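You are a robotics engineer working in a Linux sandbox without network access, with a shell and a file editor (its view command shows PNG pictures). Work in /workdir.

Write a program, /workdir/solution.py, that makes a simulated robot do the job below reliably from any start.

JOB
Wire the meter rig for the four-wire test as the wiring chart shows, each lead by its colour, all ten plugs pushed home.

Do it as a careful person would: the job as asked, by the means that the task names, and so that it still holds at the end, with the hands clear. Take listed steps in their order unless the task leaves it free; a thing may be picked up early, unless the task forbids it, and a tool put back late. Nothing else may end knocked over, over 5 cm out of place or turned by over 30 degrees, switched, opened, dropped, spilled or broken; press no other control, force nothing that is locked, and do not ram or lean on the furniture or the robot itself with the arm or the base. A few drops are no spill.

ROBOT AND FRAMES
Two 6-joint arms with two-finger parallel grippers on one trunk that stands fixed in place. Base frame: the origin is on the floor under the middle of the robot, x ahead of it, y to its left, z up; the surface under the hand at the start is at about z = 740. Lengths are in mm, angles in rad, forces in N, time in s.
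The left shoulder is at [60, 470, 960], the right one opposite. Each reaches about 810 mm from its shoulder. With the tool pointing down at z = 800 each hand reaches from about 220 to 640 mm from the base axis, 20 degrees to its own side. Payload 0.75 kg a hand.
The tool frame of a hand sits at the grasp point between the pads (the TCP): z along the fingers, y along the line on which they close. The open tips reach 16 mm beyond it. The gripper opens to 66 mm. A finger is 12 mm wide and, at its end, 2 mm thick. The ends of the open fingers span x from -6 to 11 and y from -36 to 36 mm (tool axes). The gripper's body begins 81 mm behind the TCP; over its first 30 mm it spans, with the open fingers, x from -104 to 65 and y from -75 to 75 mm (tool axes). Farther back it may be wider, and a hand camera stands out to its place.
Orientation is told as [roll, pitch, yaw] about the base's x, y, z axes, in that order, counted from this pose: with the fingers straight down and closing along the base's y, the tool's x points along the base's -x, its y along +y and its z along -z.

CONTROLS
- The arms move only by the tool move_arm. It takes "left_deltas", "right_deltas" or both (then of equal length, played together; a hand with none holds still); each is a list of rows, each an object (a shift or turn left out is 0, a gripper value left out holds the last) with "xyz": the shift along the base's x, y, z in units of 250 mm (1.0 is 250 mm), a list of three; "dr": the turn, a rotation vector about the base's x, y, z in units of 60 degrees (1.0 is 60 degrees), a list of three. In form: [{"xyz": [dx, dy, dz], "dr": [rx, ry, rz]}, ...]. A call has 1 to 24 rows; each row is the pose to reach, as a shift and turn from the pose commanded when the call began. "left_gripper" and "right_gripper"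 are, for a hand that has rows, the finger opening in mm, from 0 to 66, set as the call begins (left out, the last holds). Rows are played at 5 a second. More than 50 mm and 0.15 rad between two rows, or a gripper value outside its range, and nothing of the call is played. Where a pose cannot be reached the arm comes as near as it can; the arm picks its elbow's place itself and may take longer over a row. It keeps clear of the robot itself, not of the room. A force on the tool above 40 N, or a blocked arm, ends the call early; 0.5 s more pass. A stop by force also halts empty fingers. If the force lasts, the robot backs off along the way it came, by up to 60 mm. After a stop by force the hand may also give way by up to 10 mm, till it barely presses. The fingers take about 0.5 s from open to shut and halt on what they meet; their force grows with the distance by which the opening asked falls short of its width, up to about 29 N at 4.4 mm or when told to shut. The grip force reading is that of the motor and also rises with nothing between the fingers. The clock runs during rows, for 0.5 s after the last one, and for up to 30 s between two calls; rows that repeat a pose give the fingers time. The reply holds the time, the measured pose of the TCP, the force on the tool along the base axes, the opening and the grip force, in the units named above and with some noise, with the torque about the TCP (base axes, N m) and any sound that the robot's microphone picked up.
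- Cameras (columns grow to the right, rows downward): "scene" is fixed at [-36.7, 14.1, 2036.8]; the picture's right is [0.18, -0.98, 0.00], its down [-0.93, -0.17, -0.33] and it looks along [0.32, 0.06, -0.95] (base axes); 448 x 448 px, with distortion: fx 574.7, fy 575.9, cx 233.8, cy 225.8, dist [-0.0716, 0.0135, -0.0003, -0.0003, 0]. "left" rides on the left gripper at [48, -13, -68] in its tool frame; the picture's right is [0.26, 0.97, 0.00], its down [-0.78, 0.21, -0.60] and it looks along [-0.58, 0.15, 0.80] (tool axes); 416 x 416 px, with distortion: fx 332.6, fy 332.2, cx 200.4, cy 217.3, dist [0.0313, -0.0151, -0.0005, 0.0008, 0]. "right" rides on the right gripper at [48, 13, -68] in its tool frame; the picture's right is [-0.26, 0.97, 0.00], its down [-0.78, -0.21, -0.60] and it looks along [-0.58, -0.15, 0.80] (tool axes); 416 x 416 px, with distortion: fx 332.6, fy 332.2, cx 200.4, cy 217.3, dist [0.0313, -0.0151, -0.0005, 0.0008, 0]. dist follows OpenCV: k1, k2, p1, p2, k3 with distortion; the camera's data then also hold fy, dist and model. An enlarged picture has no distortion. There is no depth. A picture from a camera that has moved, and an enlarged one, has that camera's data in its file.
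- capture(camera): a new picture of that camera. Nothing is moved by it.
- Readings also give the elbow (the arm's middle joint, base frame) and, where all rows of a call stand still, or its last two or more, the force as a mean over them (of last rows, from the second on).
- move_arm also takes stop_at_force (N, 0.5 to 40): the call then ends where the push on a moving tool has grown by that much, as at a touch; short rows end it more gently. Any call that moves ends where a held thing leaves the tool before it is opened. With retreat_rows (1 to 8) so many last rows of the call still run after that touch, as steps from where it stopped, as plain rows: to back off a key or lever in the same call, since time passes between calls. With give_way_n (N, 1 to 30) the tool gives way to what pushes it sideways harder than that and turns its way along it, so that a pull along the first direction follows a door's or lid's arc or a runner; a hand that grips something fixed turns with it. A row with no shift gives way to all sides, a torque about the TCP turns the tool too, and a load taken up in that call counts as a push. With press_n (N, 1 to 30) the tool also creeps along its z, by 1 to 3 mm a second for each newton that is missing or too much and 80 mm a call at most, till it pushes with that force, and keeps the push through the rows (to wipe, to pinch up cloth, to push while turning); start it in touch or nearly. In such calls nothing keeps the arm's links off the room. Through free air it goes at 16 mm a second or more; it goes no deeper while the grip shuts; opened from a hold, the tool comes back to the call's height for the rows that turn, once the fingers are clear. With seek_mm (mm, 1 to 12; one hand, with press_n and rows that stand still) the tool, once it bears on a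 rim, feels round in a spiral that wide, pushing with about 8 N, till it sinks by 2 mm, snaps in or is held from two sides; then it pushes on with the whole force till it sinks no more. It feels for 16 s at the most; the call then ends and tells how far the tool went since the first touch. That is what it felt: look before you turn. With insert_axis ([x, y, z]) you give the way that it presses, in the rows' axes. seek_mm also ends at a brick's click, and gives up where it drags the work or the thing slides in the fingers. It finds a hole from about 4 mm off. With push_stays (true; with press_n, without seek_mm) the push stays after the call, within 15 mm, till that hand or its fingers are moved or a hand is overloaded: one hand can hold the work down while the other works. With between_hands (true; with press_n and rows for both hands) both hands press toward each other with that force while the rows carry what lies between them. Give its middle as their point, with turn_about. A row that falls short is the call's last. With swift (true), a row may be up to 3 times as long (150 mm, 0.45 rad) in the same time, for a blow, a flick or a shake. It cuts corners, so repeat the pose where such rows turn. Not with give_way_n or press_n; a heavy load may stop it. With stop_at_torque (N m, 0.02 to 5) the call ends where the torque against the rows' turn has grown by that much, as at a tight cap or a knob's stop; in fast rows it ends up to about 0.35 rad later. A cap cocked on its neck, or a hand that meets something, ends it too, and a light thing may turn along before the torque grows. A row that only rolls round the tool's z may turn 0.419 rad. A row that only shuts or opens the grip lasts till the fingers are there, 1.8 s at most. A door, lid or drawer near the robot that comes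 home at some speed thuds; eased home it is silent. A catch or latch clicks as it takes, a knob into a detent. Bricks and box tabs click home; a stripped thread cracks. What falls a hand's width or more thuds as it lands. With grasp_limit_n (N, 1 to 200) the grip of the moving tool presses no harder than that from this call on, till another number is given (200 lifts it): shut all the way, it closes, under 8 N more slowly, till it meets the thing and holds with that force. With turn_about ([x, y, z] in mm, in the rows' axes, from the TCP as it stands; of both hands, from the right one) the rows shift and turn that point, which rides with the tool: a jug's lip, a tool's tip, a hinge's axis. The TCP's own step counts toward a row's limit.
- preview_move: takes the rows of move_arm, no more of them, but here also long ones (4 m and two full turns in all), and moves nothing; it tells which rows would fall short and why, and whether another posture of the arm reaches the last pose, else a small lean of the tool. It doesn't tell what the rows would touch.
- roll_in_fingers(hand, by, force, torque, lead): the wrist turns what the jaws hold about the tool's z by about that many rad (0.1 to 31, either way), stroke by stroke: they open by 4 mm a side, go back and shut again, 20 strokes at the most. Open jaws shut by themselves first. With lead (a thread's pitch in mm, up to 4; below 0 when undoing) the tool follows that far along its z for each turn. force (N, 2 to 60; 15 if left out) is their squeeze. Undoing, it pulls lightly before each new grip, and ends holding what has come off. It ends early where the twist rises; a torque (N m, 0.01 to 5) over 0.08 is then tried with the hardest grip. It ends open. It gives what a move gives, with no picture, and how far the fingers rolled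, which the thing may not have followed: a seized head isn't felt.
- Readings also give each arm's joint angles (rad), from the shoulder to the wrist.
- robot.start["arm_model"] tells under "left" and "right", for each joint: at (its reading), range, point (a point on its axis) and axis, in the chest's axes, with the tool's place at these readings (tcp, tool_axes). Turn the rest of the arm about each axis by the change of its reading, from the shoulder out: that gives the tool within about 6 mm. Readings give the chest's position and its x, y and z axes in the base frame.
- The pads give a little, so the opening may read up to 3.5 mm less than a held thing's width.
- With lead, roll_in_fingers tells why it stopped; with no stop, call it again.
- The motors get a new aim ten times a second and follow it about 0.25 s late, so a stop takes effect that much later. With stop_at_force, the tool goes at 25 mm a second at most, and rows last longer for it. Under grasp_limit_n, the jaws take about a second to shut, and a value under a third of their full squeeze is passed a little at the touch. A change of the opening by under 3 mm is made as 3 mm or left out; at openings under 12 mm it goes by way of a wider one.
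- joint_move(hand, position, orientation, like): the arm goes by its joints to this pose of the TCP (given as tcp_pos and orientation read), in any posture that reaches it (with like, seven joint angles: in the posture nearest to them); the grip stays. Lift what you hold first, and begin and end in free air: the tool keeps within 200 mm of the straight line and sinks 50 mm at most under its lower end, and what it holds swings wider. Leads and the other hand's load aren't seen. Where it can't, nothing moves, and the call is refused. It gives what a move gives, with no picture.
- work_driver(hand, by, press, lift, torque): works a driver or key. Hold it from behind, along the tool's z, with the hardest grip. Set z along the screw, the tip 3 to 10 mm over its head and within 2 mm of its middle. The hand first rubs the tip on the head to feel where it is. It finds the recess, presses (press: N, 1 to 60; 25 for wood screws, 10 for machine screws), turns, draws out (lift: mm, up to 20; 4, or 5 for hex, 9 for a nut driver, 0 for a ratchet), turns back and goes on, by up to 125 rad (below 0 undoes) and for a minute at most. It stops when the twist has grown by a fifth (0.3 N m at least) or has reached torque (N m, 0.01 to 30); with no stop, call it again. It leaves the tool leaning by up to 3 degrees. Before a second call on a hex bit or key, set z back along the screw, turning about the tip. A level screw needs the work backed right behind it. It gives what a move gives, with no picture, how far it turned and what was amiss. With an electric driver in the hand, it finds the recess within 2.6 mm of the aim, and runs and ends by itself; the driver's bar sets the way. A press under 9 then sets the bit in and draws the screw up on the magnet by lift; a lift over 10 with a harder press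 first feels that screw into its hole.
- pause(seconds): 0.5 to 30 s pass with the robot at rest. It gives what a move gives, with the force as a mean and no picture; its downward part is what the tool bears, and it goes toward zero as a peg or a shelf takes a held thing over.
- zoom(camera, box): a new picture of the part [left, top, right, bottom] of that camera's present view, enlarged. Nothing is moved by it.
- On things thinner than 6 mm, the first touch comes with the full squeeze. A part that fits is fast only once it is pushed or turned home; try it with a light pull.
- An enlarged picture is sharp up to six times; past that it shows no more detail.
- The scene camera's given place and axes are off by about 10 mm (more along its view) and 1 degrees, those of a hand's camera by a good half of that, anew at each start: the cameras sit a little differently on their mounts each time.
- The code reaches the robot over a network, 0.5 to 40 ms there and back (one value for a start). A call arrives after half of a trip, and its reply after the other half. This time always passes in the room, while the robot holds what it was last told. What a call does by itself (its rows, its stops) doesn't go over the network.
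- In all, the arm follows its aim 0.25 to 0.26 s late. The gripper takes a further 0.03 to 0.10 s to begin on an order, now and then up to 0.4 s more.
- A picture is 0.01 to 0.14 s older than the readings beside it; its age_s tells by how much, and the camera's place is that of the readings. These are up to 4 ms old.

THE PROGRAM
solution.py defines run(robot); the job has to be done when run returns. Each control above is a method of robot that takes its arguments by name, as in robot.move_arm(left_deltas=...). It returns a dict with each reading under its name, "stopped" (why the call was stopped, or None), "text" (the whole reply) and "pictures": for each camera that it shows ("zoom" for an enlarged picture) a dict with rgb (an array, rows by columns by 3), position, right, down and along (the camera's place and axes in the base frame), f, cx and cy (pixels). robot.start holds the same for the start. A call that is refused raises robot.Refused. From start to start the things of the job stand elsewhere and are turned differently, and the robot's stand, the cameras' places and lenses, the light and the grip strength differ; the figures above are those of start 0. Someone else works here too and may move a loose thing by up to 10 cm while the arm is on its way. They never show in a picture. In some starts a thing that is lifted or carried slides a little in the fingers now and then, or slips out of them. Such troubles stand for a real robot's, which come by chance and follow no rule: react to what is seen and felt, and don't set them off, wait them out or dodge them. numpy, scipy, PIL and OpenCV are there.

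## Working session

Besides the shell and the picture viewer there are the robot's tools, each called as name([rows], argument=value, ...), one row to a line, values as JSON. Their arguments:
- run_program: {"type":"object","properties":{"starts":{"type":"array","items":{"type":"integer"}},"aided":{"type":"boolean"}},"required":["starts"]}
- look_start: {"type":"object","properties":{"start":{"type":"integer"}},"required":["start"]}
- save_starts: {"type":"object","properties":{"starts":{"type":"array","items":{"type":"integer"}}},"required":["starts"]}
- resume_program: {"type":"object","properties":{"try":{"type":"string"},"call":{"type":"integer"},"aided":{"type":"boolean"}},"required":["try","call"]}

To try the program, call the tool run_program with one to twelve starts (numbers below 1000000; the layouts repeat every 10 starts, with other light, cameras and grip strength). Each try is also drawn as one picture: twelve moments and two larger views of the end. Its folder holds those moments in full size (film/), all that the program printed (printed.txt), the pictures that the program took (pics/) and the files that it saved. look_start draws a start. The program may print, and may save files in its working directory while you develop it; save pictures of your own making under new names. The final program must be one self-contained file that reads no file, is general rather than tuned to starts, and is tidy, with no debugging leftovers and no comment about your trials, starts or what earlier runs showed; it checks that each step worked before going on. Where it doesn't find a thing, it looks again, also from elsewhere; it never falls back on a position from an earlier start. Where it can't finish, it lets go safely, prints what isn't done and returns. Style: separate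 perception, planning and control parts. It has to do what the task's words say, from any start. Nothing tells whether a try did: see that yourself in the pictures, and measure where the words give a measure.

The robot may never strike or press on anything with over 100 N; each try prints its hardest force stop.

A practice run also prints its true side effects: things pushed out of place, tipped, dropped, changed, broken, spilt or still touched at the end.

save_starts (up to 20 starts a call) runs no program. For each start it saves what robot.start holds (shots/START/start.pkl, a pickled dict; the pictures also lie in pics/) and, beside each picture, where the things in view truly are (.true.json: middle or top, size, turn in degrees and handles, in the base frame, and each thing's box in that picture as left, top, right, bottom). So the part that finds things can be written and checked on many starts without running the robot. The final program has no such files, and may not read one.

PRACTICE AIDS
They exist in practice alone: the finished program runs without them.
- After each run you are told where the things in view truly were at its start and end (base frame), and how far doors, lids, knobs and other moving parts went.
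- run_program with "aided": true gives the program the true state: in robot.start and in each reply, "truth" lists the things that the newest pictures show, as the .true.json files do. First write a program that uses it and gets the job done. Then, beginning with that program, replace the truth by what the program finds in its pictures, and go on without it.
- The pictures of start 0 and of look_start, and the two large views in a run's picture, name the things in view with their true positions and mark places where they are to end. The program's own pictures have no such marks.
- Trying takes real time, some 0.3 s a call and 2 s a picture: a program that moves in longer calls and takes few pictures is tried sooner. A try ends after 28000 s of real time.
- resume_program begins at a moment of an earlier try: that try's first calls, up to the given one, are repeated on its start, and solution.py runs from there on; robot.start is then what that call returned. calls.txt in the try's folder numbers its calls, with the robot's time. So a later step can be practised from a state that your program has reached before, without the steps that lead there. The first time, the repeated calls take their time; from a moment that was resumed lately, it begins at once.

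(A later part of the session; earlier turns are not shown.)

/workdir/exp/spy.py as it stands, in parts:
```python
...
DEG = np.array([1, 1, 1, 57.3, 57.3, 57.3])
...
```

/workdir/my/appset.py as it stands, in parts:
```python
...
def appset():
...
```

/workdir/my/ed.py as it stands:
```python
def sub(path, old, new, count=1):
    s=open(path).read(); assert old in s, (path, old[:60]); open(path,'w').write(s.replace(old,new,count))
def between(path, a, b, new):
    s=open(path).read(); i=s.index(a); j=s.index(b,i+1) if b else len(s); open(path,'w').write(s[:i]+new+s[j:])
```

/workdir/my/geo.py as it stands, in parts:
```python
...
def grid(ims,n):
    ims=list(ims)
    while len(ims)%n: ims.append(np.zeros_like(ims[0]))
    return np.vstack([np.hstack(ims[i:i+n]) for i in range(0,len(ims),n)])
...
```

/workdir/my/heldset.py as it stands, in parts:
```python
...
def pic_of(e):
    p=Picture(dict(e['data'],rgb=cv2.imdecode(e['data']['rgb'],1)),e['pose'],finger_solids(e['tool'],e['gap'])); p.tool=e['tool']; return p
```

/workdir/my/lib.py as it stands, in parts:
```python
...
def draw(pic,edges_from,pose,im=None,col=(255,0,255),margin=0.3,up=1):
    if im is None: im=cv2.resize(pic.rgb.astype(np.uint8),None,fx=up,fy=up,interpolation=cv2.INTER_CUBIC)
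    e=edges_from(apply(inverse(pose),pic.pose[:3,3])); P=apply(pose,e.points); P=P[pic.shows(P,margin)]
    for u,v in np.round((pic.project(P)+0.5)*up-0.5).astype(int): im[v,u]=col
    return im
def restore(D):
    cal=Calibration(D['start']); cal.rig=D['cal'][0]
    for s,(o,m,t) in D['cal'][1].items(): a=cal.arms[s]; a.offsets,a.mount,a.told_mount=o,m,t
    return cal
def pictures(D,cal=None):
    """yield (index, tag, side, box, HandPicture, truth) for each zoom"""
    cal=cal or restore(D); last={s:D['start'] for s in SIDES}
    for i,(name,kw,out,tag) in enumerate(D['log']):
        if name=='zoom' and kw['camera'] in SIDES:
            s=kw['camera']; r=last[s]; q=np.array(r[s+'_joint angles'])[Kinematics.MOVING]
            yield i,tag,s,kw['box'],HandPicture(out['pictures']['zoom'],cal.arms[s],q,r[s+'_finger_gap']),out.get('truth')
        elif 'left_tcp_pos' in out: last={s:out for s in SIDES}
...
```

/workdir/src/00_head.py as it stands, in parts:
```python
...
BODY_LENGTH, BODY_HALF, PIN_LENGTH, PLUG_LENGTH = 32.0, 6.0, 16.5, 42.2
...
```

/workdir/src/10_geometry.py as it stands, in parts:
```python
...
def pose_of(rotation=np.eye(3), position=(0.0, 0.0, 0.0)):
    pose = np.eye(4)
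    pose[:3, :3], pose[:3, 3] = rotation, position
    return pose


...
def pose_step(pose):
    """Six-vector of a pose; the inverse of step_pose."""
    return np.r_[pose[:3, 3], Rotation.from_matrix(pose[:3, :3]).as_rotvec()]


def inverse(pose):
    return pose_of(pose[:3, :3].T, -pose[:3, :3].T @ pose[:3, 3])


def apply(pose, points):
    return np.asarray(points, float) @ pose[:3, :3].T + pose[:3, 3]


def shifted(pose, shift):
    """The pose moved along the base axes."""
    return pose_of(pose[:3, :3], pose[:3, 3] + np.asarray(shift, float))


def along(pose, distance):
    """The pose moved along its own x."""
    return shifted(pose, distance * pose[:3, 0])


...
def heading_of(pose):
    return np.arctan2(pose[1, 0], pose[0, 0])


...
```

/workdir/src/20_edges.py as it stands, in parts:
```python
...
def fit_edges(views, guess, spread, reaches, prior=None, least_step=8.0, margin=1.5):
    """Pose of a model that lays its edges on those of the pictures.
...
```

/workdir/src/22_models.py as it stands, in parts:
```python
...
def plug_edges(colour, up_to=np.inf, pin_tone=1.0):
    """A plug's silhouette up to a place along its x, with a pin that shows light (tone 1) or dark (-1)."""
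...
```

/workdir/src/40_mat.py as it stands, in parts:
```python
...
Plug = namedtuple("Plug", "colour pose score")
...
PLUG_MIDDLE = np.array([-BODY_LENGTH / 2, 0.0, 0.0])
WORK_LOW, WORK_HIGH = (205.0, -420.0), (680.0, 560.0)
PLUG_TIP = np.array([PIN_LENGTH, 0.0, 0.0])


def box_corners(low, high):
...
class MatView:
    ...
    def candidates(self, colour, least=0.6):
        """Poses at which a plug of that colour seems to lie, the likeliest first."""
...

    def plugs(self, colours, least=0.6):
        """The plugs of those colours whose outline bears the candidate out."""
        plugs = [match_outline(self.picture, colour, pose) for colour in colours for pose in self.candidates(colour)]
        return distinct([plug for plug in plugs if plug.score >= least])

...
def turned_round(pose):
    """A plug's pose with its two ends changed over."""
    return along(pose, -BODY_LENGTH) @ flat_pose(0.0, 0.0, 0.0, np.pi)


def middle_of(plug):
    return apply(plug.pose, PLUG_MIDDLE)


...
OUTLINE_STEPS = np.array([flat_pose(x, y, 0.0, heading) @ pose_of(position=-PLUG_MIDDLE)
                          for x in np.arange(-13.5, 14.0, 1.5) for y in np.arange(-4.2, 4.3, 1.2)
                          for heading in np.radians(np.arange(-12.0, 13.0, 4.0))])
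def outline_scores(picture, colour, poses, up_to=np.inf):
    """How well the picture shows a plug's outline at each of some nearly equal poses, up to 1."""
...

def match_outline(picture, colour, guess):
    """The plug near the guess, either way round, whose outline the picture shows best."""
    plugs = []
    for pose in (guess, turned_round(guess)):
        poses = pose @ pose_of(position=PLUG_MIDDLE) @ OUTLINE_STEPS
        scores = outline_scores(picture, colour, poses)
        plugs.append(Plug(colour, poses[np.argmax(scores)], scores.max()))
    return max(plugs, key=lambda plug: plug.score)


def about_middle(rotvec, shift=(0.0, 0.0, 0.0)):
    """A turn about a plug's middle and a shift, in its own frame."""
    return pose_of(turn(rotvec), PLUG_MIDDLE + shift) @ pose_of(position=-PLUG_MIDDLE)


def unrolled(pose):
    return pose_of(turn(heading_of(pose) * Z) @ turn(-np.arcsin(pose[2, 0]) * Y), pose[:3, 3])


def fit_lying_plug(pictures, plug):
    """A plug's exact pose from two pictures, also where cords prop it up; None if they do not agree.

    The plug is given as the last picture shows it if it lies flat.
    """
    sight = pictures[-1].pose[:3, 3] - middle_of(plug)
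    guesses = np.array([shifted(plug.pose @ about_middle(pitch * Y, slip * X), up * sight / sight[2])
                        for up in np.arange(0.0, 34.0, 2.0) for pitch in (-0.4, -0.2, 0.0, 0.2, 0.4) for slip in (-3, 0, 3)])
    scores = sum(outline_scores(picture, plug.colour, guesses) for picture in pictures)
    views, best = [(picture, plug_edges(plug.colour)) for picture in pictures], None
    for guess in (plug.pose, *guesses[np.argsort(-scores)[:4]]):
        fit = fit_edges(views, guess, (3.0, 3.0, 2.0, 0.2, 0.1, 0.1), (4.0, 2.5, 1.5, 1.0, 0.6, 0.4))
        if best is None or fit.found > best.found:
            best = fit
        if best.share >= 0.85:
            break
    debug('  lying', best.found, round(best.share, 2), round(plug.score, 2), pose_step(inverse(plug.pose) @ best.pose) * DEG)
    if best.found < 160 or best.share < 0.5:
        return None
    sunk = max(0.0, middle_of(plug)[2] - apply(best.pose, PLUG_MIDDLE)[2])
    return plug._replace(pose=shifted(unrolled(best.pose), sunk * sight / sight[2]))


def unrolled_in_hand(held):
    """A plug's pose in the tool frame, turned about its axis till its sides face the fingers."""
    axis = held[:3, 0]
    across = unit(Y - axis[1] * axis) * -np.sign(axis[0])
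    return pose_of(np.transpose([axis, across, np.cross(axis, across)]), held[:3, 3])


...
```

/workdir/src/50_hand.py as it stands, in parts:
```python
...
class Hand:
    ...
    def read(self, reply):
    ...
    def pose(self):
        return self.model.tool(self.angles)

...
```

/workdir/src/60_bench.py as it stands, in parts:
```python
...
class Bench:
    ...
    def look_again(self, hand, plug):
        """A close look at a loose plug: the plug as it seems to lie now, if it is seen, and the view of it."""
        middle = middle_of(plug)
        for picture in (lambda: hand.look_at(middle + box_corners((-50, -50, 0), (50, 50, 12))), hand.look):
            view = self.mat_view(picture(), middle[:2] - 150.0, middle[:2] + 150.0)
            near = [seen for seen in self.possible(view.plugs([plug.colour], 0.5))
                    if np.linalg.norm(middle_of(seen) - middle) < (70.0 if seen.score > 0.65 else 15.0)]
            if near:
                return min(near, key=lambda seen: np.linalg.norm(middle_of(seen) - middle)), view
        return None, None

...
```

```bash
cd /workdir && cat > my/t_app.py <<'E'
import sys
exec(open('my/appset.py').read())
A,C=appset()
class B(Bench):
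    def __init__(s,cal): s.calibration=cal; s.seated={}
class H:
    def __init__(s,zoom,whole): s.z,s.w=zoom,whole
    def look_at(s,*a): return s.z
    def look(s): return s.w or s.z
cals={}
def one(e):
    k=e['run'],e['st']
    if k not in cals: cals[k]=restore(dict(start=C[k][0],cal=C[k][1]))
    b=B(cals[k]); plug=Plug(e['colour'],e['guess'],1.0); pics=[]; groups=[]
    for p in e['pics']:
        if groups and p['i']==groups[-1][-1]['i']+1: groups[-1].append(p)
        else: groups.append([p])
    scores=[]
    for g in groups:
        seen,view=b.look_again(H(pic_of(g[0]),pic_of(g[1]) if len(g)>1 else None),plug)
        scores.append(seen and round(float(seen.score),2))
        if not seen: continue
        pics.append(view.picture); plug=seen
        exact=fit_lying_plug(pics[-2:],seen) if len(pics)>1 else None
        if exact:
            d=middle_of(exact)-apply(e['true'],PLUG_MIDDLE); a=exact.pose[:3,0]; t=e['true'][:3,0]
            return scores,np.r_[d,np.degrees((heading_of(exact.pose)-heading_of(e['true'])+np.pi)%(2*np.pi)-np.pi),np.degrees(np.arcsin(a[2])-np.arcsin(t[2]))]
    return scores,None
if __name__=='__main__':
    from multiprocessing import Pool
    cv2.setNumThreads(1)
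    sel=[e for e in A if np.linalg.norm((e['true']-e['guess'])[:2,3])<60]
    if 'hard' in sys.argv: sel=[e for e in sel if abs(e['t']['tilt']-90)>7 or e['t']['centre'][2]>751 or len(e['pics'])>2]
    t0=time.time()
    with Pool(2) as p: R=p.map(one,sel,4)
    ok=np.array([r for _,r in R if r is not None]); print(len(sel),'none',len(sel)-len(ok),'median',np.median(ok,0),'mad',np.median(np.abs(ok-np.median(ok,0)),0),round(time.time()-t0),'s')
    for e,(s,r) in zip(sel,R):
        if r is None or np.any(np.abs(r-np.median(ok,0))>(4,4,3,8,6)): print(e['run'],e['st'],e['first'],e['colour'],e['t']['tilt']-90,e['t']['centre'][2],s,r if r is None else r.round(0))
E
OMP_NUM_THREADS=1 OPENBLAS_NUM_THREADS=1 python3 my/t_app.py
```

```text
423 none 21 median [-3.15  0.99  1.58  0.03 -0.54] mad [4.22 2.51 0.85 0.61 0.46] 128 s
21 6 56 black -12 750.0 [0.57, 0.53] [ -1.  -3.   2. -26. -24.]
24 0 778 black 0 746.0 [0.74, 0.79] [  -9.    2.    3. -179.   -0.]
24 0 871 black 2 748.0 [0.88, 0.97] [ -10.    4.    3. -179.    2.]
24 0 935 black 0 747.0 [0.95, 0.82] [ -1.  -4.   2. 180.  -1.]
24 0 1118 yellow -3 748.0 [0.8, 0.66] [-1.  4.  2.  5. -7.]
24 1 127 black 0 746.0 [0.58, 0.54] None
24 1 160 red 0 746.0 [0.83, 0.81] [ 1. -6.  2. -1. -0.]
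24 1 245 blue 0 747.0 [0.95, 0.9] [ 4. -7.  1. -1. -1.]
24 1 281 black 0 747.0 [0.79, 0.75] [ 5. -7.  2. -1. -1.]
24 1 315 red 0 747.0 [0.88, 0.89] [ 3. -5.  2. -0. -0.]
24 1 381 green 0 746.0 [0.95, 0.95] [ 6. -8.  2. -1. -0.]
24 1 422 green 0 747.0 [0.93, 0.88] [ 2. -7.  2. -1. -0.]
24 1 489 green 0 747.0 [0.97, 0.98] [ 7. -8.  2. -0. -1.]
24 1 553 blue 0 746.0 [0.79, 0.67] [ 3. -7.  2. -0.  0.]
24 1 575 blue -10 748.0 [0.71, 0.7] [  4.  -7.   2.  -1. -20.]
24 1 610 blue 0 746.0 [0.93, 0.92] [  -2.   -1.    2. -149.   -1.]
24 1 677 black 10 753.0 [0.76, 0.85] [  11.   -9.    0. -174.   20.]
24 1 700 black 10 753.0 [0.85, 0.82] [  11.   -9.    0. -174.   20.]
24 1 723 black 10 753.0 [0.85, 0.84] [  11.   -9.    0. -174.   20.]
24 1 746 black 10 753.0 [0.75, 0.82] [  11.   -9.    0. -174.   20.]
24 1 787 blue 7 750.0 [0.56, 0.8] [   1.  -10.   -1. -174.   13.]
24 1 816 blue 2 748.0 [0.71, 0.74] [   1.  -12.    1. -177.   -3.]
24 1 853 yellow 0 746.0 [0.87, 0.88] [-1. -7.  2. -1. -1.]
24 1 890 yellow 0 747.0 [0.91, 0.84] [ 2. -6.  2. -1. -0.]
24 1 952 yellow 0 747.0 [0.9, 0.93] [ 0. -5.  1. -0. -0.]
24 1 989 blue 5 749.0 [0.57, None, 0.68] [   2.  -11.    1. -167.   10.]
24 1 1021 yellow 0 747.0 [0.94, 0.93] [ 2. -3.  2. -1. -1.]
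24 1 1087 blue 2 748.0 [0.89, 0.9] [   3.  -12.    1. -167.    4.]
24 1 1200 blue 0 747.0 [0.98, 0.95] [ 2. -6.  2. -1. -1.]
24 1 1248 blue 0 747.0 [0.87, 0.83] [ 2. -6.  1. -1. -1.]
24 1 1455 black 0 747.0 [0.98, 0.98] [ 14.  -4.   2. 179.   3.]
24 1 1515 black 0 747.0 [0.99, 0.99] [ 11. -10.   1. 179.   0.]
24 1 1572 black 0 747.0 [0.74, 0.87] [ 6. -6.  1. -1. -0.]
24 1 1662 black -15 750.0 [0.83, 0.83] [  5.  -6.   3.  12. -29.]
24 1 1700 black 0 746.0 [0.78, 0.75] [ 5. -6.  3. -1.  0.]
24 3 127 black 0 746.0 [0.74, 0.74] [3. 2. 4. 1. 1.]
24 3 159 red 0 746.0 [0.8, 0.81] [ 4.  1.  4. -0.  0.]
24 3 222 red 0 747.0 [0.94, 0.88] [6. 2. 4. 1. 0.]
24 3 304 yellow 0 746.0 [0.84, 0.86] [5. 2. 4. 0. 0.]
24 3 338 blue 0 747.0 [0.88, 0.85] [5. 1. 4. 0. 0.]
24 3 404 blue 0 747.0 [0.93, 0.9] [ 5.  1.  3. -0.  0.]
24 3 474 black 0 747.0 [0.67, 0.75] [5. 1. 3. 0. 1.]
24 3 509 black -2 746.0 [0.63, 0.69] [ 5.  3.  4.  1. -4.]
24 3 571 yellow 2 748.0 [0.85, 0.81] [6. 1. 2. 0. 4.]
24 3 607 yellow -1 746.0 [0.79, 0.81] [ 4.  0.  4.  0. -2.]
24 3 671 yellow 0 747.0 [0.9, 0.79] [ 6.  2.  4.  0. -1.]
24 3 741 green 0 746.0 [0.99, 0.98] [2. 2. 5. 0. 0.]
24 3 785 green -1 746.0 [0.91, 0.94] [ 5.  2.  4.  1. -2.]
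24 3 850 green -9 749.0 [0.88, 0.88] [  5.   1.   4.  -3. -18.]
24 3 936 black 0 747.0 [0.6, 0.62] [ 4.  1.  4.  0. -0.]
24 7 127 black 0 746.0 [0.79, 0.84] [-1. -4. -1. -1. -1.]
24 7 160 red 0 746.0 [0.83, 0.81] [-2. -3.  0. -1. -0.]
24 7 297 blue 0 747.0 [0.83, 0.84] [-2. -3. -1. -0. -0.]
24 7 358 blue 0 747.0 [0.87, 0.93] [-1. -3. -1. -0. -1.]
24 7 525 green 0 747.0 [0.89, 0.89] [ 1. -4. -1. -1. -1.]
24 7 614 black 0 747.0 [0.75, 0.69] [-1. -4. -1. -1. -1.]
24 7 678 black 0 747.0 [0.9, 0.86] [-0. -4. -0. -1. -1.]
24 7 742 yellow 0 746.0 [0.93, 0.93] [-4. -4.  0. -0. -1.]
24 7 783 yellow 0 746.0 [0.89, 0.87] [-1. -4.  1. -1. -1.]
25 11 127 red 0 746.0 [0.85, 0.83] [ 1. -6.  2. -1. -0.]
25 11 195 blue 3 748.0 [0.96, 0.94] [  0.  -6.   1. 179.   4.]
25 11 226 red 0 747.0 [0.92, 0.96] [ 2. -5.  2. -1. -1.]
25 11 293 blue 0 746.0 [0.96, 0.95] [  0.  -2.   1. 179.  -0.]
25 11 316 blue 0 746.0 [0.97, 0.98] [ -0.  -2.   2. 179.  -1.]
25 11 352 blue 0 746.0 [0.98, 0.96] [  3.  -3.   1. -40.  -0.]
25 11 416 blue 5 749.0 [0.96, 0.96] [ 5. -7.  0. -0. 10.]
25 11 480 green 0 746.0 [0.96, 0.96] [ 6. -8.  2. -1. -1.]
25 11 522 green 0 747.0 [0.93, 0.9] [ 2. -6.  1. -1.  0.]
25 11 581 green -5 748.0 [0.95, 0.92] [  6.  -8.   2.  -6. -10.]
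25 11 648 yellow 0 746.0 [0.92, 0.92] [ 0. -6.  2. -1. -0.]
25 11 686 yellow 0 746.0 [0.9, 0.87] [ 3. -7.  1. -1. -0.]
25 11 748 yellow 0 747.0 [0.89, 0.91] [ 2. -4.  0. -0.  0.]
25 11 785 yellow 0 746.0 [0.81, 0.82] [ 3. -7.  2. -1. -1.]
25 11 845 black 0 746.0 [0.62, None] None
25 11 1259 black 0 747.0 [None, 0.79] None
25 11 1295 black -5 748.0 [0.64, 0.74] [  2.  -6.   1.   1. -12.]
25 11 1329 black 0 747.0 [0.8, 0.79] [ 3. -5.  1. -1. -1.]
25 12 127 black 0 746.0 [0.71, 0.74] [-7.  0.  2. -0. -0.]
25 12 798 blue 0 747.0 [0.94, 0.91] [-8.  2.  3.  1. -1.]
25 12 900 black 0 747.0 [0.62, 0.58] [-8.  2.  2.  0. -1.]
25 12 932 blue -4 747.0 [0.9, 0.95] [-7.  1.  3.  0. -9.]
25 12 1003 black 0 747.0 [0.75, 0.8] [-7.  1.  2.  0. -1.]
25 12 1036 green 0 746.0 [0.76, 0.83] [-8.  0.  2. -0. -1.]
25 12 1078 green -4 748.0 [0.9, 0.9] [-8.  2.  3.  0. -8.]
25 12 1237 black 0 747.0 [0.75, 0.83] [ -8.  -5.   2. 180.  -1.]
25 12 1275 black 0 747.0 [0.71, 0.77] [-11.   4.   2. 180.  -1.]
25 12 1312 black -9 749.0 [0.5, None] None
25 12 1372 black 0 747.0 [0.95, 0.94] [  -8.   -4.    2. -180.   -1.]
25 12 1477 yellow 17 755.0 [0.86, 0.84] [-7.  2. -1. -1. 32.]
25 12 1500 yellow 13 754.0 [0.76, 0.83] [-6.  1. -0. -1. 24.]
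25 12 1678 yellow -7 749.0 [0.72, 0.68] [ -8.  -1.   4.   3. -15.]
25 14 263 red 0 747.0 [0.95, 0.89] [-4.  3.  5.  1.  0.]
25 14 332 yellow 0 746.0 [0.9, 0.91] [-4.  4.  5.  0. -0.]
25 14 365 blue 0 747.0 [0.92, 0.94] [-5.  4.  5.  0. -0.]
25 14 728 green 0 747.0 [0.97, 0.92] [-4.  4.  5. -0. -1.]
25 14 789 green -4 748.0 [0.93, 0.95] [ -5.   2.   3. -20.  -8.]
25 14 858 yellow 0 747.0 [0.84, 0.83] [-4.  4.  5.  0. -0.]
25 14 959 yellow 0 747.0 [0.97, 0.92] [-4.  4.  5.  0. -1.]
25 15 399 blue -20 751.0 [0.72, 0.73] [  1.   4.   6.  -1. -40.]
25 15 824 yellow 0 746.0 [0.94, 0.93] [1. 5. 5. 0. 0.]
25 15 934 yellow 0 747.0 [0.94, 0.84] [2. 5. 3. 0. 0.]
25 16 650 green -18 752.0 [0.76, 0.81] [  0.  -3.   2. -20. -36.]
25 16 758 yellow 0 746.0 [0.87, 0.88] [-1. -3.  1. -0. -0.]
25 16 949 black -1 748.0 [0.9, 0.94] [ 1. -4. -0. -0. -2.]
25 18 127 red 0 746.0 [0.82, 0.8] [-9.  2.  2. -0. -1.]
25 18 192 red 0 747.0 [0.91, 0.91] [-8.  4.  2.  0. -0.]
25 18 306 blue 0 747.0 [0.9, 0.9] [-9.  4.  1.  0. -0.]
25 18 370 blue 0 747.0 [0.95, 0.94] [-9.  1.  1. -0. -1.]
25 18 453 green 0 746.0 [0.97, 0.95] [-11.   2.   1.   0.  -1.]
25 18 494 green -2 748.0 [0.84, 0.79] [-8.  3.  0.  1. -5.]
25 18 553 green -9 749.0 [0.86, 0.85] [ -9.   1.   1.  -5. -18.]
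25 18 645 yellow 0 746.0 [0.83, 0.83] [-8.  4.  2.  1.  0.]
25 18 685 yellow 0 746.0 [0.84, 0.82] [-9.  1.  1.  0. -0.]
25 18 815 yellow 0 746.0 [0.81, 0.77] [-10.   3.   1.   0.  -1.]
25 18 912 yellow 0 746.0 [0.81, 0.75] [-9.  3.  1.  1. -0.]
25 18 970 black 0 746.0 [None, None] None
25 18 1059 black 0 747.0 [0.61, 0.52] [-10.   3.   1.  -0.  -1.]
25 18 1097 black 9 751.0 [0.85, None, 0.81] [ -8.   7.  -2. -79.  19.]
25 18 1137 black 8 750.0 [0.72, 0.59] [ -14.    5.   -0. -169.   15.]
25 18 1186 black 0 747.0 [0.72, 0.68] [ -13.    4.   -0. -179.   -2.]
25 18 1299 black 0 747.0 [0.7, 0.66] None
25 18 1388 black 0 747.0 [0.9, 0.89] [-7.  1.  2.  0.  1.]
27 11 8 black 0 746.0 [0.62, 0.54] [ 5. -7.  2. -0. -1.]
27 11 591 black 0 747.0 [0.69, 0.68] [-19.  25.   2.  47.  -8.]
27 11 649 black 0 747.0 [None, None] None
27 11 683 black 0 747.0 [0.87, 0.89] [ 6. -6.  1. -0. -1.]
27 11 718 black 0 747.0 [0.93, 0.97] [ 4. -4.  1. -1. -1.]
30 11 127 black 0 746.0 [0.67, 0.64] [ 6. -7.  2. -0. -0.]
30 11 161 black 0 747.0 [0.77, 0.69] [ 6. -7.  1. -1. -0.]
30 11 194 red 0 746.0 [0.83, 0.83] [ 1. -7.  2. -1. -0.]
30 11 259 black 0 747.0 [0.87, 0.89] [ 5. -6.  1. -1. -1.]
30 11 295 red 0 747.0 [0.94, 0.94] [ 3. -5.  2. -1. -1.]
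30 11 356 green 0 746.0 [0.96, 0.9] [ 6. -8.  2. -1. -0.]
30 11 390 blue 3 747.0 [0.85, 0.82] [  0.  -7.   1. 180.   6.]
30 11 413 blue 3 747.0 [0.91, 0.91] [  0.  -7.   1. 179.   6.]
30 11 449 green 0 747.0 [0.96, 0.96] [ 8. -6.  1. -1. -1.]
30 11 508 green 0 747.0 [0.97, 0.94] [ 3. -5.  1. -1. -0.]
30 11 666 green 0 747.0 [0.95, 0.94] [ 2. -7.  1. -0.  1.]
30 11 727 green 0 747.0 [0.9, 0.85] [ 8. -7.  3. -1. -3.]
30 11 792 blue -1 747.0 [0.87, 0.85] [ 5. -6.  1. -1. -2.]
30 11 847 blue -1 747.0 [0.97, 0.86] [ 3. -5.  1. -0. -2.]
30 11 910 blue 0 747.0 [0.99, 0.94] [ 6. -6.  1. -1. -1.]
30 11 979 black 0 747.0 [0.91, 0.61, 0.93] [  6. -11.   0. 179.   1.]
30 11 1021 black 0 747.0 [0.93, 0.93] [  5. -11.   0. 179.  -1.]
30 11 1060 black -3 748.0 [0.91, 0.88] [ 4. -4.  1.  9. -6.]
30 11 1098 yellow 0 746.0 [0.95, 0.95] [ 0. -6.  2. -0. -1.]
30 11 1135 yellow -7 748.0 [0.78, 0.78] [  4.  -7.   1.  -1. -15.]
30 11 1196 yellow 0 747.0 [0.81, 0.89] [-0. -6.  3. -1. -0.]
30 11 1260 black 0 747.0 [0.77, 0.92] [ 3. -5.  1. -1. -1.]
30 11 1315 black 0 747.0 [0.91, 0.95] [ 2. -5.  0. -0.  0.]
30 11 1403 black -20 751.0 [None, None, None, None] None
30 11 1427 black -20 751.0 [0.51, None, None, None] None
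30 11 1450 black -20 751.0 [0.51, None, None, None] None
30 11 1474 black -20 751.0 [0.5, None, None, None] None
30 11 1563 black -5 750.0 [0.82, 0.76] [  2.  -6.   1.  -0. -11.]
30 12 127 black 0 746.0 [0.71, 0.77] [-7. -0.  2. -0. -0.]
30 12 161 red 0 746.0 [0.83, 0.8] [-7.  0.  2.  0. -0.]
30 12 228 red 0 747.0 [0.86, 0.91] [-8.  2.  2.  0. -0.]
30 12 289 yellow -9 749.0 [0.79, 0.76] [ -7.   1.   3.  -3. -18.]
30 12 326 blue 0 747.0 [0.91, 0.89] [-8.  2.  2. -0. -1.]
30 12 387 blue 0 747.0 [0.83, 0.84] [-8.  1.  2. -0. -1.]
30 12 424 black 0 747.0 [0.55, 0.61] [-8.  1.  2. -0. -1.]
30 12 462 yellow -4 749.0 [0.93, 0.82] [-6.  2.  2. -1. -8.]
30 12 518 blue 0 747.0 [0.83, 0.8] [-8.  1.  3.  0. -1.]
30 12 578 yellow -6 749.0 [0.72, 0.66] [ -7.  -0.   2.  -3. -12.]
30 12 746 yellow -1 747.0 [0.55, 0.71] [ -11.   -3.    3. -175.   -2.]
30 12 783 yellow 0 747.0 [0.76, 0.83] [-8.  1.  2.  0. -0.]
30 12 886 yellow 0 747.0 [0.88, 0.87] [ -14.    1.    3. -180.   -1.]
30 12 1000 yellow -1 748.0 [0.71, 0.72] [ -12.    2.    1. -159.   -3.]
30 12 1040 black 7 749.0 [0.74, 0.82] [-7.  4.  1. 99. 12.]
30 12 1078 blue -9 752.0 [0.82, 0.94] [ -6.   0.   3.   4. -18.]
30 12 1156 blue 0 747.0 [0.94, 0.93] [-8.  1.  3.  0. -1.]
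30 12 1378 yellow 0 747.0 [0.87, 0.64] [ -2.  -0.   3. 180.   1.]
30 12 1417 green 0 747.0 [0.95, 0.86] [-8.  5.  5.  1. -8.]
30 12 1442 green 0 747.0 [0.9, 0.78] [-9.  3.  3. -0. -2.]
30 12 1506 yellow 5 749.0 [0.88, 0.94] [-7. -3.  2. 83.  8.]
30 12 1542 yellow 0 747.0 [0.85, 0.78] [-8.  1.  3. -0. -1.]
30 12 1576 yellow 0 747.0 [0.77, 0.74] [  -9.   -4.    2. -180.   -1.]
30 12 1612 yellow 0 747.0 [0.75, 0.66] [ -12.   -0.    3. -179.   -2.]
30 12 1645 black 0 747.0 [0.81, 0.8] [-7.  1.  2.  0. -0.]
30 12 1676 black 0 747.0 [0.79, None] None
30 12 1726 black 0 747.0 [0.96, 0.99] [-9.  2.  2.  1. -4.]
30 12 1853 black 8 750.0 [0.82, 0.78] [-6. -0.  0.  9. 15.]
30 12 1917 black 0 747.0 [0.86, 0.82] [-8.  2.  3.  0. -2.]
30 12 1979 yellow 0 747.0 [0.7, 0.72] [ -13.    0.    2. -180.   -0.]
30 13 127 black 0 746.0 [0.58, 0.56] [ 3.  2.  4.  0. -1.]
30 13 161 black 0 747.0 [0.69, 0.69] [ 5.  1.  3. -0. -0.]
30 13 194 red 0 746.0 [0.84, 0.8] [ 5.  1.  3. -0.  0.]
30 13 254 red 0 747.0 [0.87, 0.83] [5. 1. 4. 0. 0.]
30 13 318 yellow 0 746.0 [0.86, 0.85] [ 5.  1.  3.  0. -0.]
30 13 352 blue 0 747.0 [0.84, 0.87] [ 5.  1.  3. -0. -0.]
30 13 412 blue 0 747.0 [0.93, 0.95] [ 3.  1.  3.  0. -1.]
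30 13 474 black 0 746.0 [0.75, 0.75] [4. 1. 3. 0. 0.]
30 13 508 black 0 747.0 [0.88, 0.76] [ 5.  2.  3.  0. -1.]
30 13 568 black 0 747.0 [0.92, 0.94] [ 4.  0.  2.  0. -1.]
30 13 632 yellow 0 747.0 [0.78, 0.81] [ 4.  0.  4.  1. -0.]
30 13 669 yellow 0 746.0 [0.88, 0.82] [ 4.  0.  4. -0. -1.]
30 13 729 yellow -1 748.0 [0.8, 0.82] [ 5.  2.  3.  1. -4.]
30 13 797 green 0 746.0 [0.99, 0.98] [ 3.  1.  4.  0. -0.]
30 13 841 green -1 746.0 [0.94, 0.91] [ 5.  1.  4.  0. -3.]
30 13 902 green -8 749.0 [0.89, 0.84] [  4.   1.   3.  -4. -17.]
30 18 127 black 0 746.0 [None, 0.54, 0.59] [-10.   2.   1.   1.  -1.]
30 18 162 black 0 747.0 [0.64, 0.59] [-9.  3.  0. -0. -1.]
30 18 197 red 0 746.0 [0.81, 0.78] [-8.  2.  1. -0. -0.]
30 18 261 red 0 747.0 [0.92, 0.88] [-7.  3.  2.  0. -0.]
30 18 337 green 0 746.0 [0.95, 0.95] [-10.   2.   1.   0.  -0.]
30 18 371 blue 0 746.0 [0.86, 0.9] [-9.  2.  1.  1. -1.]
30 18 404 blue 0 747.0 [0.93, 0.95] [-9.  2.  1.  1. -0.]
30 18 436 black 0 747.0 [0.86, 0.85] [-8.  3.  1.  1.  0.]
30 18 550 black 0 747.0 [0.84, 0.92] [-9.  2. -0.  0. -1.]
30 18 781 green 0 747.0 [0.94, 0.94] [-10.   2.  -0.   1.  -0.]
30 18 908 green 0 747.0 [0.96, 0.98] [  -5.   -4.    1. -179.   -0.]
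30 18 946 green 0 746.0 [0.95, 0.95] [ -7.  -5.   1. 180.  -1.]
30 18 1034 yellow 0 746.0 [0.84, 0.83] [-7.  4.  2.  1.  0.]
30 18 1073 yellow 0 746.0 [0.88, 0.84] [-9.  1.  1.  0. -0.]
30 18 1240 yellow 0 746.0 [0.85, 0.78] [-9.  2.  1.  1. -0.]
30 18 1338 yellow 0 747.0 [0.93, 0.95] [-8.  4.  2. -0. -1.]
30 9 497 green -5 748.0 [0.92, 0.96] [ -5.   2.   0.  -2. -11.]
30 9 759 red 0 747.0 [0.94, 0.94] [  -6.   -3.    0. -179.   -1.]
30 9 838 red -6 752.0 [0.79, 0.77] [  -1.    8.    4. -178.  -12.]
30 9 1041 yellow 0 747.0 [0.77, 0.89] [ -5.   9.   4. 180.  -1.]
31 21 130 black 0 746.0 [0.59, 0.59] [ 6. -8.  2. -0.  0.]
31 21 165 black 0 747.0 [0.76, 0.82] [ 5. -8.  1. -1. -0.]
31 21 198 red 0 746.0 [0.84, 0.84] [ 1. -7.  1. -1. -0.]
31 21 261 red 0 747.0 [0.91, 0.91] [ 2. -5.  2. -1. -1.]
31 21 322 blue -2 748.0 [0.81, 0.9] [ 5. -7.  1. -4. -4.]
31 21 359 blue 0 747.0 [0.96, 0.87] [ 0. -7.  2. -1. -1.]
31 21 423 blue 0 747.0 [0.95, 0.88] [ 4. -9.  1. -1. -0.]
31 21 489 green 0 746.0 [0.9, 0.93] [ 6. -9.  2. -1. -0.]
31 21 524 black 0 747.0 [0.66, 0.71] [ 5. -8.  1. -1.  0.]
31 21 542 green 0 747.0 [0.96, 0.91] [ 7. -8.  2. -1. -1.]
31 21 587 green -6 748.0 [0.87, 0.9] [  1.  -7.   2.   1. -12.]
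31 21 668 green -2 748.0 [0.97, 0.9] [ 5. -8.  1. -2. -5.]
31 21 734 yellow 0 746.0 [0.95, 0.95] [-2. -8.  1. -1. -1.]
31 21 772 yellow 0 747.0 [0.99, 0.99] [ 2. -6.  2. -1. -1.]
31 21 835 yellow 0 747.0 [0.88, 0.89] [-0. -6.  2. -1. -1.]
31 21 873 yellow 0 747.0 [0.8, 0.8] [ 2. -8.  1. -1. -0.]
31 21 1010 black 0 747.0 [0.88, 0.85] [  3. -12.   1. 179.  -1.]
31 21 1049 black -20 751.0 [0.54, 0.62] None
31 21 1124 black 0 747.0 [0.78, 0.96] [ 2. -4.  3. -1.  2.]
31 21 1167 black -4 749.0 [0.82, 0.87] [   7.  -10.    1. -173.   -7.]
31 21 1207 blue 0 747.0 [0.91, 0.93] [ 2. -8.  1. -1. -1.]
31 21 1271 blue 0 747.0 [0.96, 0.98] [-0. -7.  2. -1.  1.]
31 21 1312 blue 0 747.0 [0.94, 0.83] [ 0. -8.  0. -1. -2.]
31 21 1378 black -12 750.0 [0.66, 0.65] [   4.  -12.    2. -139.  -25.]
31 21 1420 black -14 750.0 [0.57, 0.51] [ -1.  -5.   5. -26. -30.]
31 21 1482 black 0 747.0 [0.8, 0.72] [  7. -13.   1. 179.  -1.]
31 22 436 black 0 747.0 [0.6, 0.66] [ -11.   -1.   -0. -180.   -0.]
31 22 669 black 0 747.0 [0.94, 0.93] [  -9.   -3.   -0. -180.   -0.]
31 22 709 green -8 748.0 [0.85, 0.89] [ -6.   1.   1.  -1. -16.]
31 22 746 black 0 747.0 [0.78, 0.69] [-10.   5.   1. 179.  -1.]
31 22 780 blue 0 747.0 [0.94, 0.95] [ -9.   6.  -0. 180.  -0.]
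31 22 845 blue 0 747.0 [0.95, 0.96] [   1.    4.   -0. -180.   -0.]
31 22 907 blue 0 746.0 [0.96, 0.95] [ -3.   8.   1. 179.  -0.]
31 22 971 black -6 749.0 [0.64, 0.62] [ -9.  -3.   1. 179. -12.]
31 22 989 black -6 749.0 [0.64, 0.6] [ -9.  -4.   1. 180. -12.]
31 22 1007 black -6 749.0 [0.64, 0.59] [ -9.  -3.   0. 180. -13.]
31 22 1048 black 0 747.0 [0.7, 0.83] [ -10.    2.   -0. -179.   -0.]
31 22 1106 black -1 747.0 [0.9, 0.88] [ -7.  -6.   2. 180.  -4.]
31 22 1190 green 0 747.0 [0.99, 0.99] [  1.   0.   1. 180.   1.]
31 22 1228 green 0 747.0 [0.91, 0.94] [   1.    1.    1. -180.    1.]
31 22 1271 green 0 747.0 [0.97, 0.94] [ -0.  -2.   0. 180.   0.]
31 22 1313 green 0 747.0 [0.89, 0.84] [  -4.   -3.   -0. -180.    0.]
31 22 1578 green 0 747.0 [0.91, 0.96] [  -1.   -1.    3. -179.    4.]
31 22 1621 green -5 748.0 [0.87, 0.86] [  -4.   -4.    1. -169.  -12.]
31 28 134 black 0 746.0 [0.56, 0.57] [-10.   3.   0.   1.  -0.]
31 28 168 black 0 747.0 [0.66, 0.64] [-10.   3.   1.   0.  -1.]
31 28 207 red 0 746.0 [0.83, 0.81] [-9.  1.  1. -0. -0.]
31 28 270 red 0 747.0 [0.88, 0.88] [-8.  3.  2.  0. -0.]
31 28 345 blue 0 747.0 [0.96, 0.92] [-9.  3.  0.  0. -1.]
31 28 406 blue 0 747.0 [0.96, 0.96] [-9.  2.  0.  0. -0.]
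31 28 472 green 0 746.0 [0.97, 0.93] [-11.   2.   0.   0.  -1.]
31 28 509 green 0 747.0 [0.97, 0.97] [-10.   2.  -1.   1.  -1.]
31 28 552 green -4 748.0 [0.89, 0.86] [-9.  3.  1.  2. -9.]
31 28 608 green -3 748.0 [0.91, 0.88] [-9.  1. -0. -3. -6.]
31 28 635 green -3 748.0 [0.94, 0.83] [-9.  1.  1. -3. -7.]
31 28 662 green -4 748.0 [0.92, 0.83] [-9.  1.  0. -4. -8.]
31 28 689 green -5 748.0 [0.89, 0.86] [ -8.   0.   1.  -5. -10.]
31 28 805 green 1 750.0 [0.97, 0.95] [-9.  1. -0.  4.  1.]
31 28 874 black 0 747.0 [0.89, 0.85] [  -9.   -4.   -1. -180.   -0.]
31 28 917 black -7 749.0 [0.59, 0.67] [-14.  -0.   0. 173. -14.]
31 28 953 yellow 0 746.0 [0.88, 0.87] [-8.  4.  1.  1. -1.]
31 28 993 yellow 0 747.0 [0.92, 0.88] [-10.   1.   1.   0.  -1.]
31 28 1090 yellow -1 747.0 [0.84, 0.75] [-11.   2.   2.   0.  -4.]
31 28 1154 black -20 751.0 [None, None, None, None] None
31 28 1180 black -20 751.0 [None, None, None, None] None
31 28 1287 black -20 751.0 [None, None, 0.51, None] None
31 28 1312 black -20 751.0 [0.51, 0.5, 0.5, 0.53] None
31 28 1337 black -20 751.0 [0.5, 0.54, 0.57, 0.54] None
31 28 1360 black -20 751.0 [0.57, None, None, 0.52] None
31 28 1465 black -20 751.0 [0.54, None, None, 0.51] None
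31 28 1489 black -20 751.0 [0.52, 0.53, 0.51] [-15.   5.   2. 171. -35.]
31 28 1516 black -16 750.0 [None, 0.54] None
31 28 1562 black -19 751.0 [0.54, None, 0.52] [  -8.    7.    2. -176.  -38.]
31 28 1630 black 0 747.0 [0.94, 0.94] [ -10.   -4.    0. -180.   -0.]
31 29 568 black 0 747.0 [0.84, 0.92] [  -3.   -3.    2. -179.   -1.]
31 29 1027 yellow -2 748.0 [0.85, 0.82] [-3.  3.  4. 14. -3.]
```

```bash
cd /workdir && python3 - <<'E'
exec(open('my/ed.py').read())
p='src/40_mat.py'
sub(p,'''    def plugs(self, colours, least=0.6):
        """The plugs of those colours whose outline bears the candidate out."""
        plugs = [match_outline(self.picture, colour, pose) for colour in colours for pose in self.candidates(colour)]''',
'''    def plugs(self, colours, least=0.6, pitches=(0.0,)):
        """The plugs of those colours whose outline bears the candidate out."""
        plugs = [match_outline(self.picture, colour, pose, pitches) for colour in colours for pose in self.candidates(colour)]''')
between(p,'def match_outline(','def about_middle(','''def propping(picture, flat, pitch, up):
    """The step from a flat pose to a raised and pitched one that the picture shows along the same line."""
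    sight = apply(inverse(flat), picture.pose[:3, 3]) - PLUG_MIDDLE
    sight /= sight[2]
    swing = -np.arcsin(np.clip(np.tan(pitch) * sight[1], -1.0, 1.0))
    return about_middle(swing * Z, up * sight) @ about_middle(pitch * Y)


def match_outline(picture, colour, guess, pitches):
    """The plug near the guess, either way round, whose outline the picture shows best; its pose is laid flat."""
    plugs = []
    for pose, pitch in product((guess, turned_round(guess)), pitches):
        poses = pose @ pose_of(position=PLUG_MIDDLE) @ OUTLINE_STEPS
        scores = outline_scores(picture, colour, poses @ propping(picture, pose, pitch, 16.0 * abs(pitch)))
        plugs.append(Plug(colour, poses[np.argmax(scores)], scores.max() - 0.1 * abs(pitch)))
    return max(plugs, key=lambda plug: plug.score)


''')
sub(p,'''    guesses = np.array([shifted(plug.pose @ about_middle(pitch * Y, slip * X), up * sight / sight[2])
                        for up in np.arange(0.0, 34.0, 2.0) for pitch in (-0.4, -0.2, 0.0, 0.2, 0.4) for slip in (-3, 0, 3)])
''','''    guesses = np.array([along(plug.pose @ propping(pictures[-1], plug.pose, pitch, up), slip)
                        for up in np.arange(0.0, 34.0, 2.0) for pitch in PROPPED_PITCHES for slip in (-3, 0, 3)])
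''')
sub(p,'''PLUG_TIP = np.array([PIN_LENGTH, 0.0, 0.0])
''','''PLUG_TIP = np.array([PIN_LENGTH, 0.0, 0.0])
PROPPED_PITCHES = (0.0, 0.18, -0.18, 0.35, -0.35)
''')
sub('src/60_bench.py','view.plugs([plug.colour], 0.5))','view.plugs([plug.colour], 0.5, PROPPED_PITCHES))')
E
cat > my/t_app.py <<'E'
import sys
exec(open('my/appset.py').read())
import os
if os.environ.get('SRC'):
    for f in sorted(glob.glob(os.environ['SRC']+'/*.py')): exec(compile(open(f).read(),f,'exec'))
A,C=appset()
LAST=[None]
def debug(*a):
    if a[0]=='  lying': LAST[0]=a[1:3]
class B(Bench):
    def __init__(s,cal): s.calibration=cal; s.seated={}
class H:
    def __init__(s,zoom,whole): s.z,s.w=zoom,whole
    def look_at(s,*a): return s.z
    def look(s): return s.w or s.z
cals={}
def one(e):
    k=e['run'],e['st']; LAST[0]=None
    if k not in cals: cals[k]=restore(dict(start=C[k][0],cal=C[k][1]))
    b=B(cals[k]); plug=Plug(e['colour'],e['guess'],1.0); pics=[]; groups=[]
    for p in e['pics']:
        if groups and p['i']==groups[-1][-1]['i']+1: groups[-1].append(p)
        else: groups.append([p])
    scores=[]
    for g in groups:
        seen,view=b.look_again(H(pic_of(g[0]),pic_of(g[1]) if len(g)>1 else None),plug)
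        scores.append(seen and round(float(seen.score),2))
        if not seen: continue
        pics.append(view.picture); plug=seen
        exact=fit_lying_plug(pics[-2:],seen) if len(pics)>1 else None
        if exact:
            d=apply(exact.pose,-13.5*X)-np.array(e['t']['centre']); a=exact.pose[:3,0]
            return scores,LAST[0],np.r_[d,np.degrees((heading_of(exact.pose)-heading_of(e['guess'])+np.pi)%(2*np.pi)-np.pi),abs(np.degrees(np.arcsin(a[2])))-abs(e['t']['tilt']-90)]
    return scores,LAST[0],None
if __name__=='__main__':
    from multiprocessing import Pool
    cv2.setNumThreads(1)
    sel=[e for e in A if np.linalg.norm((e['true']-e['guess'])[:2,3])<60]
    if 'black' in sys.argv: sel=[e for e in sel if e['colour']=='black']
    t0=time.time()
    with Pool(2) as p: R=p.map(one,sel,4)
    off={k:np.median([r[:3] for e,(_,_,r) in zip(sel,R) if r is not None and e['st']==k] or [np.zeros(3)],0) for k in {e['st'] for e in sel}}
    bad=[]
    for e,(s,l,r) in zip(sel,R):
        if r is not None: r[:3]-=off[e['st']]
        if r is None or np.any(np.abs(r)>(5.5,5.5,3,60,5)): bad.append(f"{e['run']} {e['st']} {e['first']} {e['colour'][:3]} {e['t']['tilt']-90} {s} {l and (l[0],float(l[1]))} {r if r is None else r.round(0)}")
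    print(len(sel),'none',sum(r[2] is None for r in R),'bad',len(bad),'share<.65',sum(r[2] is not None and r[1][1]<.65 for r in R),round(time.time()-t0),'s'); print('\n'.join(bad[:int(os.environ.get('N',30))]))
E
export OMP_NUM_THREADS=1 OPENBLAS_NUM_THREADS=1; SRC=src_bak31 N=0 python3 my/t_app.py; python3 my/t_app.py
```

```text
423 none 21 bad 27 share<.65 19 133 s

423 none 5 bad 25 share<.65 35 436 s
24 1 127 bla 0 [0.68, 0.65] (191, 0.39) None
24 1 160 red 0 [0.87, 0.84] (426, 0.8) [ -9.   2.   1. 179.   0.]
24 1 853 yel 0 [0.87, 0.88] (534, 0.98) [-6. -0.  1. -1.  1.]
25 11 1259 bla 0 [None, 0.79] None None
25 12 900 bla 0 [0.75, 0.64] (289, 0.53) [ -5.   1.   0. 178.   3.]
25 12 1477 yel 17 [0.86, 0.84] (302, 0.52) [  -0.    2.   -1. -177.   -1.]
25 18 970 bla 0 [0.69, 0.73] (322, 0.61) [ -7.  -1.   0. 177.   1.]
25 18 1299 bla 0 [0.74, 0.72] (316, 0.59) [ -8.  -3.  -1. 178.   0.]
27 11 591 bla 0 [0.82, 0.77] (403, 0.73) [-22.  33.   0.  49.   8.]
27 11 649 bla 0 [0.54, None] None None
30 11 194 red 0 [0.85, 0.84] (392, 0.74) [ -7.   1.   0. 179.   0.]
30 11 979 bla 0 [0.91, 0.61, 0.93] (412, 0.89) [  1.  -1.  -1. 180.   1.]
30 12 746 yel -1 [0.69, 0.71] (416, 0.79) [  -0.   -0.    1. -176.    0.]
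30 12 826 yel 0 [0.68, 0.7] (286, 0.58) [-1.  0. -2. -4. 12.]
30 12 1000 yel -1 [0.77, 0.85] (381, 0.7) [ -3.   0.  -1. 177.   1.]
30 12 1417 gre 0 [0.95, 0.89] (310, 0.59) [-1.  3.  3.  0.  8.]
30 12 1442 gre 0 [0.91, 0.8] (284, 0.53) [   0.    5.   -0. -180.    4.]
30 12 1542 yel 0 [0.85, 0.83] (431, 0.79) [ -5.  -2.   1. 179.   1.]
30 12 1979 yel 0 [0.76, 0.84] (411, 0.76) [  -6.   -1.   -0. -180.    0.]
30 13 127 bla 0 [0.69, 0.74] (269, 0.51) [  -5.    3.    1. -177.    7.]
30 18 127 bla 0 [0.66, 0.64] (297, 0.55) [ -7.  -1.   0. 179.   2.]
30 18 162 bla 0 [0.65, 0.63] (242, 0.44) None
31 22 302 yel 0 [0.92, 0.84] (398, 0.74) [  -4.    4.    0. -178.    4.]
31 28 168 bla 0 [0.67, 0.69] (202, 0.38) None
31 29 1027 yel -2 [0.85, 0.94] (475, 0.97) [ 2.  0.  3.  1. -1.]
```

```bash
cd /workdir && python3 - <<'E'
exec(open('my/ed.py').read())
p='src/40_mat.py'
sub(p,'scores.max() - 0.1 * abs(pitch)','scores.max() - 0.4 * abs(pitch)')
between(p,'def fit_lying_plug(','def unrolled_in_hand(','''def lying_guesses(pictures, colour, flat):
    """The likeliest poses of a plug that the last picture shows in line with a flat pose, either way round."""
    yield flat
    for pose in (flat, turned_round(flat)):
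        guesses = np.array([along(pose @ propping(pictures[-1], pose, pitch, up), slip) for up in np.arange(0.0, 34.0, 2.0)
                            for pitch in PROPPED_PITCHES for slip in np.arange(-9.0, 10.0, 3.0)])
        yield from guesses[np.argsort(-sum(outline_scores(picture, colour, guesses) for picture in pictures))[:4]]


def fit_lying_plug(pictures, plug):
    """A plug's exact pose from two pictures, also where cords prop it up; None if they do not agree."""
    views, best = [(picture, plug_edges(plug.colour)) for picture in pictures], None
    for guess in lying_guesses(pictures, plug.colour, plug.pose):
        fit = fit_edges(views, guess, (3.0, 3.0, 2.0, 0.2, 0.1, 0.1), (4.0, 2.5, 1.5, 1.0, 0.6, 0.4))
        if best is None or fit.found * fit.share > best.found * best.share:
            best = fit
        if best.share >= 0.87:
            break
    debug('  lying', best.found, round(best.share, 2), round(plug.score, 2), pose_step(inverse(plug.pose) @ best.pose) * DEG)
    if best.found < 160 or best.share < 0.55:
        return None
    sight = pictures[-1].pose[:3, 3] - middle_of(plug)
    sunk = max(0.0, middle_of(plug)[2] - apply(best.pose, PLUG_MIDDLE)[2])
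    return plug._replace(pose=shifted(unrolled(best.pose), sunk * sight / sight[2]))


''')
E
export OMP_NUM_THREADS=1 OPENBLAS_NUM_THREADS=1; python3 my/t_app.py
```

```text
423 none 7 bad 14 share<.65 21 433 s
24 1 816 blu 2 [0.71, 0.74] (276, 0.51) None
24 1 853 yel 0 [0.87, 0.88] (534, 0.98) [-6. -0.  1. -1.  1.]
25 11 845 bla 0 [0.63, None] None None
25 11 1259 bla 0 [None, 0.79] None None
25 18 970 bla 0 [None, None] None None
25 18 1299 bla 0 [0.7, 0.66] (287, 0.55) None
27 11 591 bla 0 [0.77, 0.72] (403, 0.73) [-22.  33.   1.  49.   8.]
27 11 649 bla 0 [None, 0.58] None None
30 11 979 bla 0 [0.91, 0.61, 0.93] (412, 0.89) [  1.  -1.  -1. 180.   1.]
30 11 1427 bla -20 [0.57, None, None, None] None None
30 12 746 yel -1 [0.6, 0.71] (416, 0.79) [  -0.   -0.    1. -176.    0.]
30 12 1417 gre 0 [0.95, 0.86] (311, 0.59) [-1.  4.  3.  0.  8.]
30 12 1612 yel 0 [0.81, 0.75] (298, 0.58) [  -4.   -2.    1. -176.    6.]
31 29 1027 yel -2 [0.85, 0.84] (475, 0.97) [ 2.  0.  3.  1. -1.]
```

```bash
cd /workdir && cat > my/v_app.py <<'E'
import sys
exec(open('my/appset.py').read())
A,C=appset(); ims=[]
for a in sys.argv[1:]:
    k=tuple(map(int,a.split('/'))); e=[e for e in A if (e['run'],e['st'],e['first'])==k][0]
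    for p in [p for p in e['pics'] if not p['whole']][:2]:
        pic=pic_of(p); im=np.clip(255*(pic.rgb/255.)**0.8,0,255).astype(np.uint8); im=draw(pic,plug_edges(e['colour']),e['guess'],im)
        im=cv2.resize(np.ascontiguousarray(im[::-1,::-1]),(312,312),interpolation=cv2.INTER_AREA); cv2.putText(im,a,(4,14),0,0.5,(255,255,0),1); ims.append(im)
put('show',grid(ims,4))
E
python3 my/v_app.py 25/18/970 25/11/845 27/11/649 25/11/1259 25/18/1299 30/11/1427
```

```text
(no output)
```

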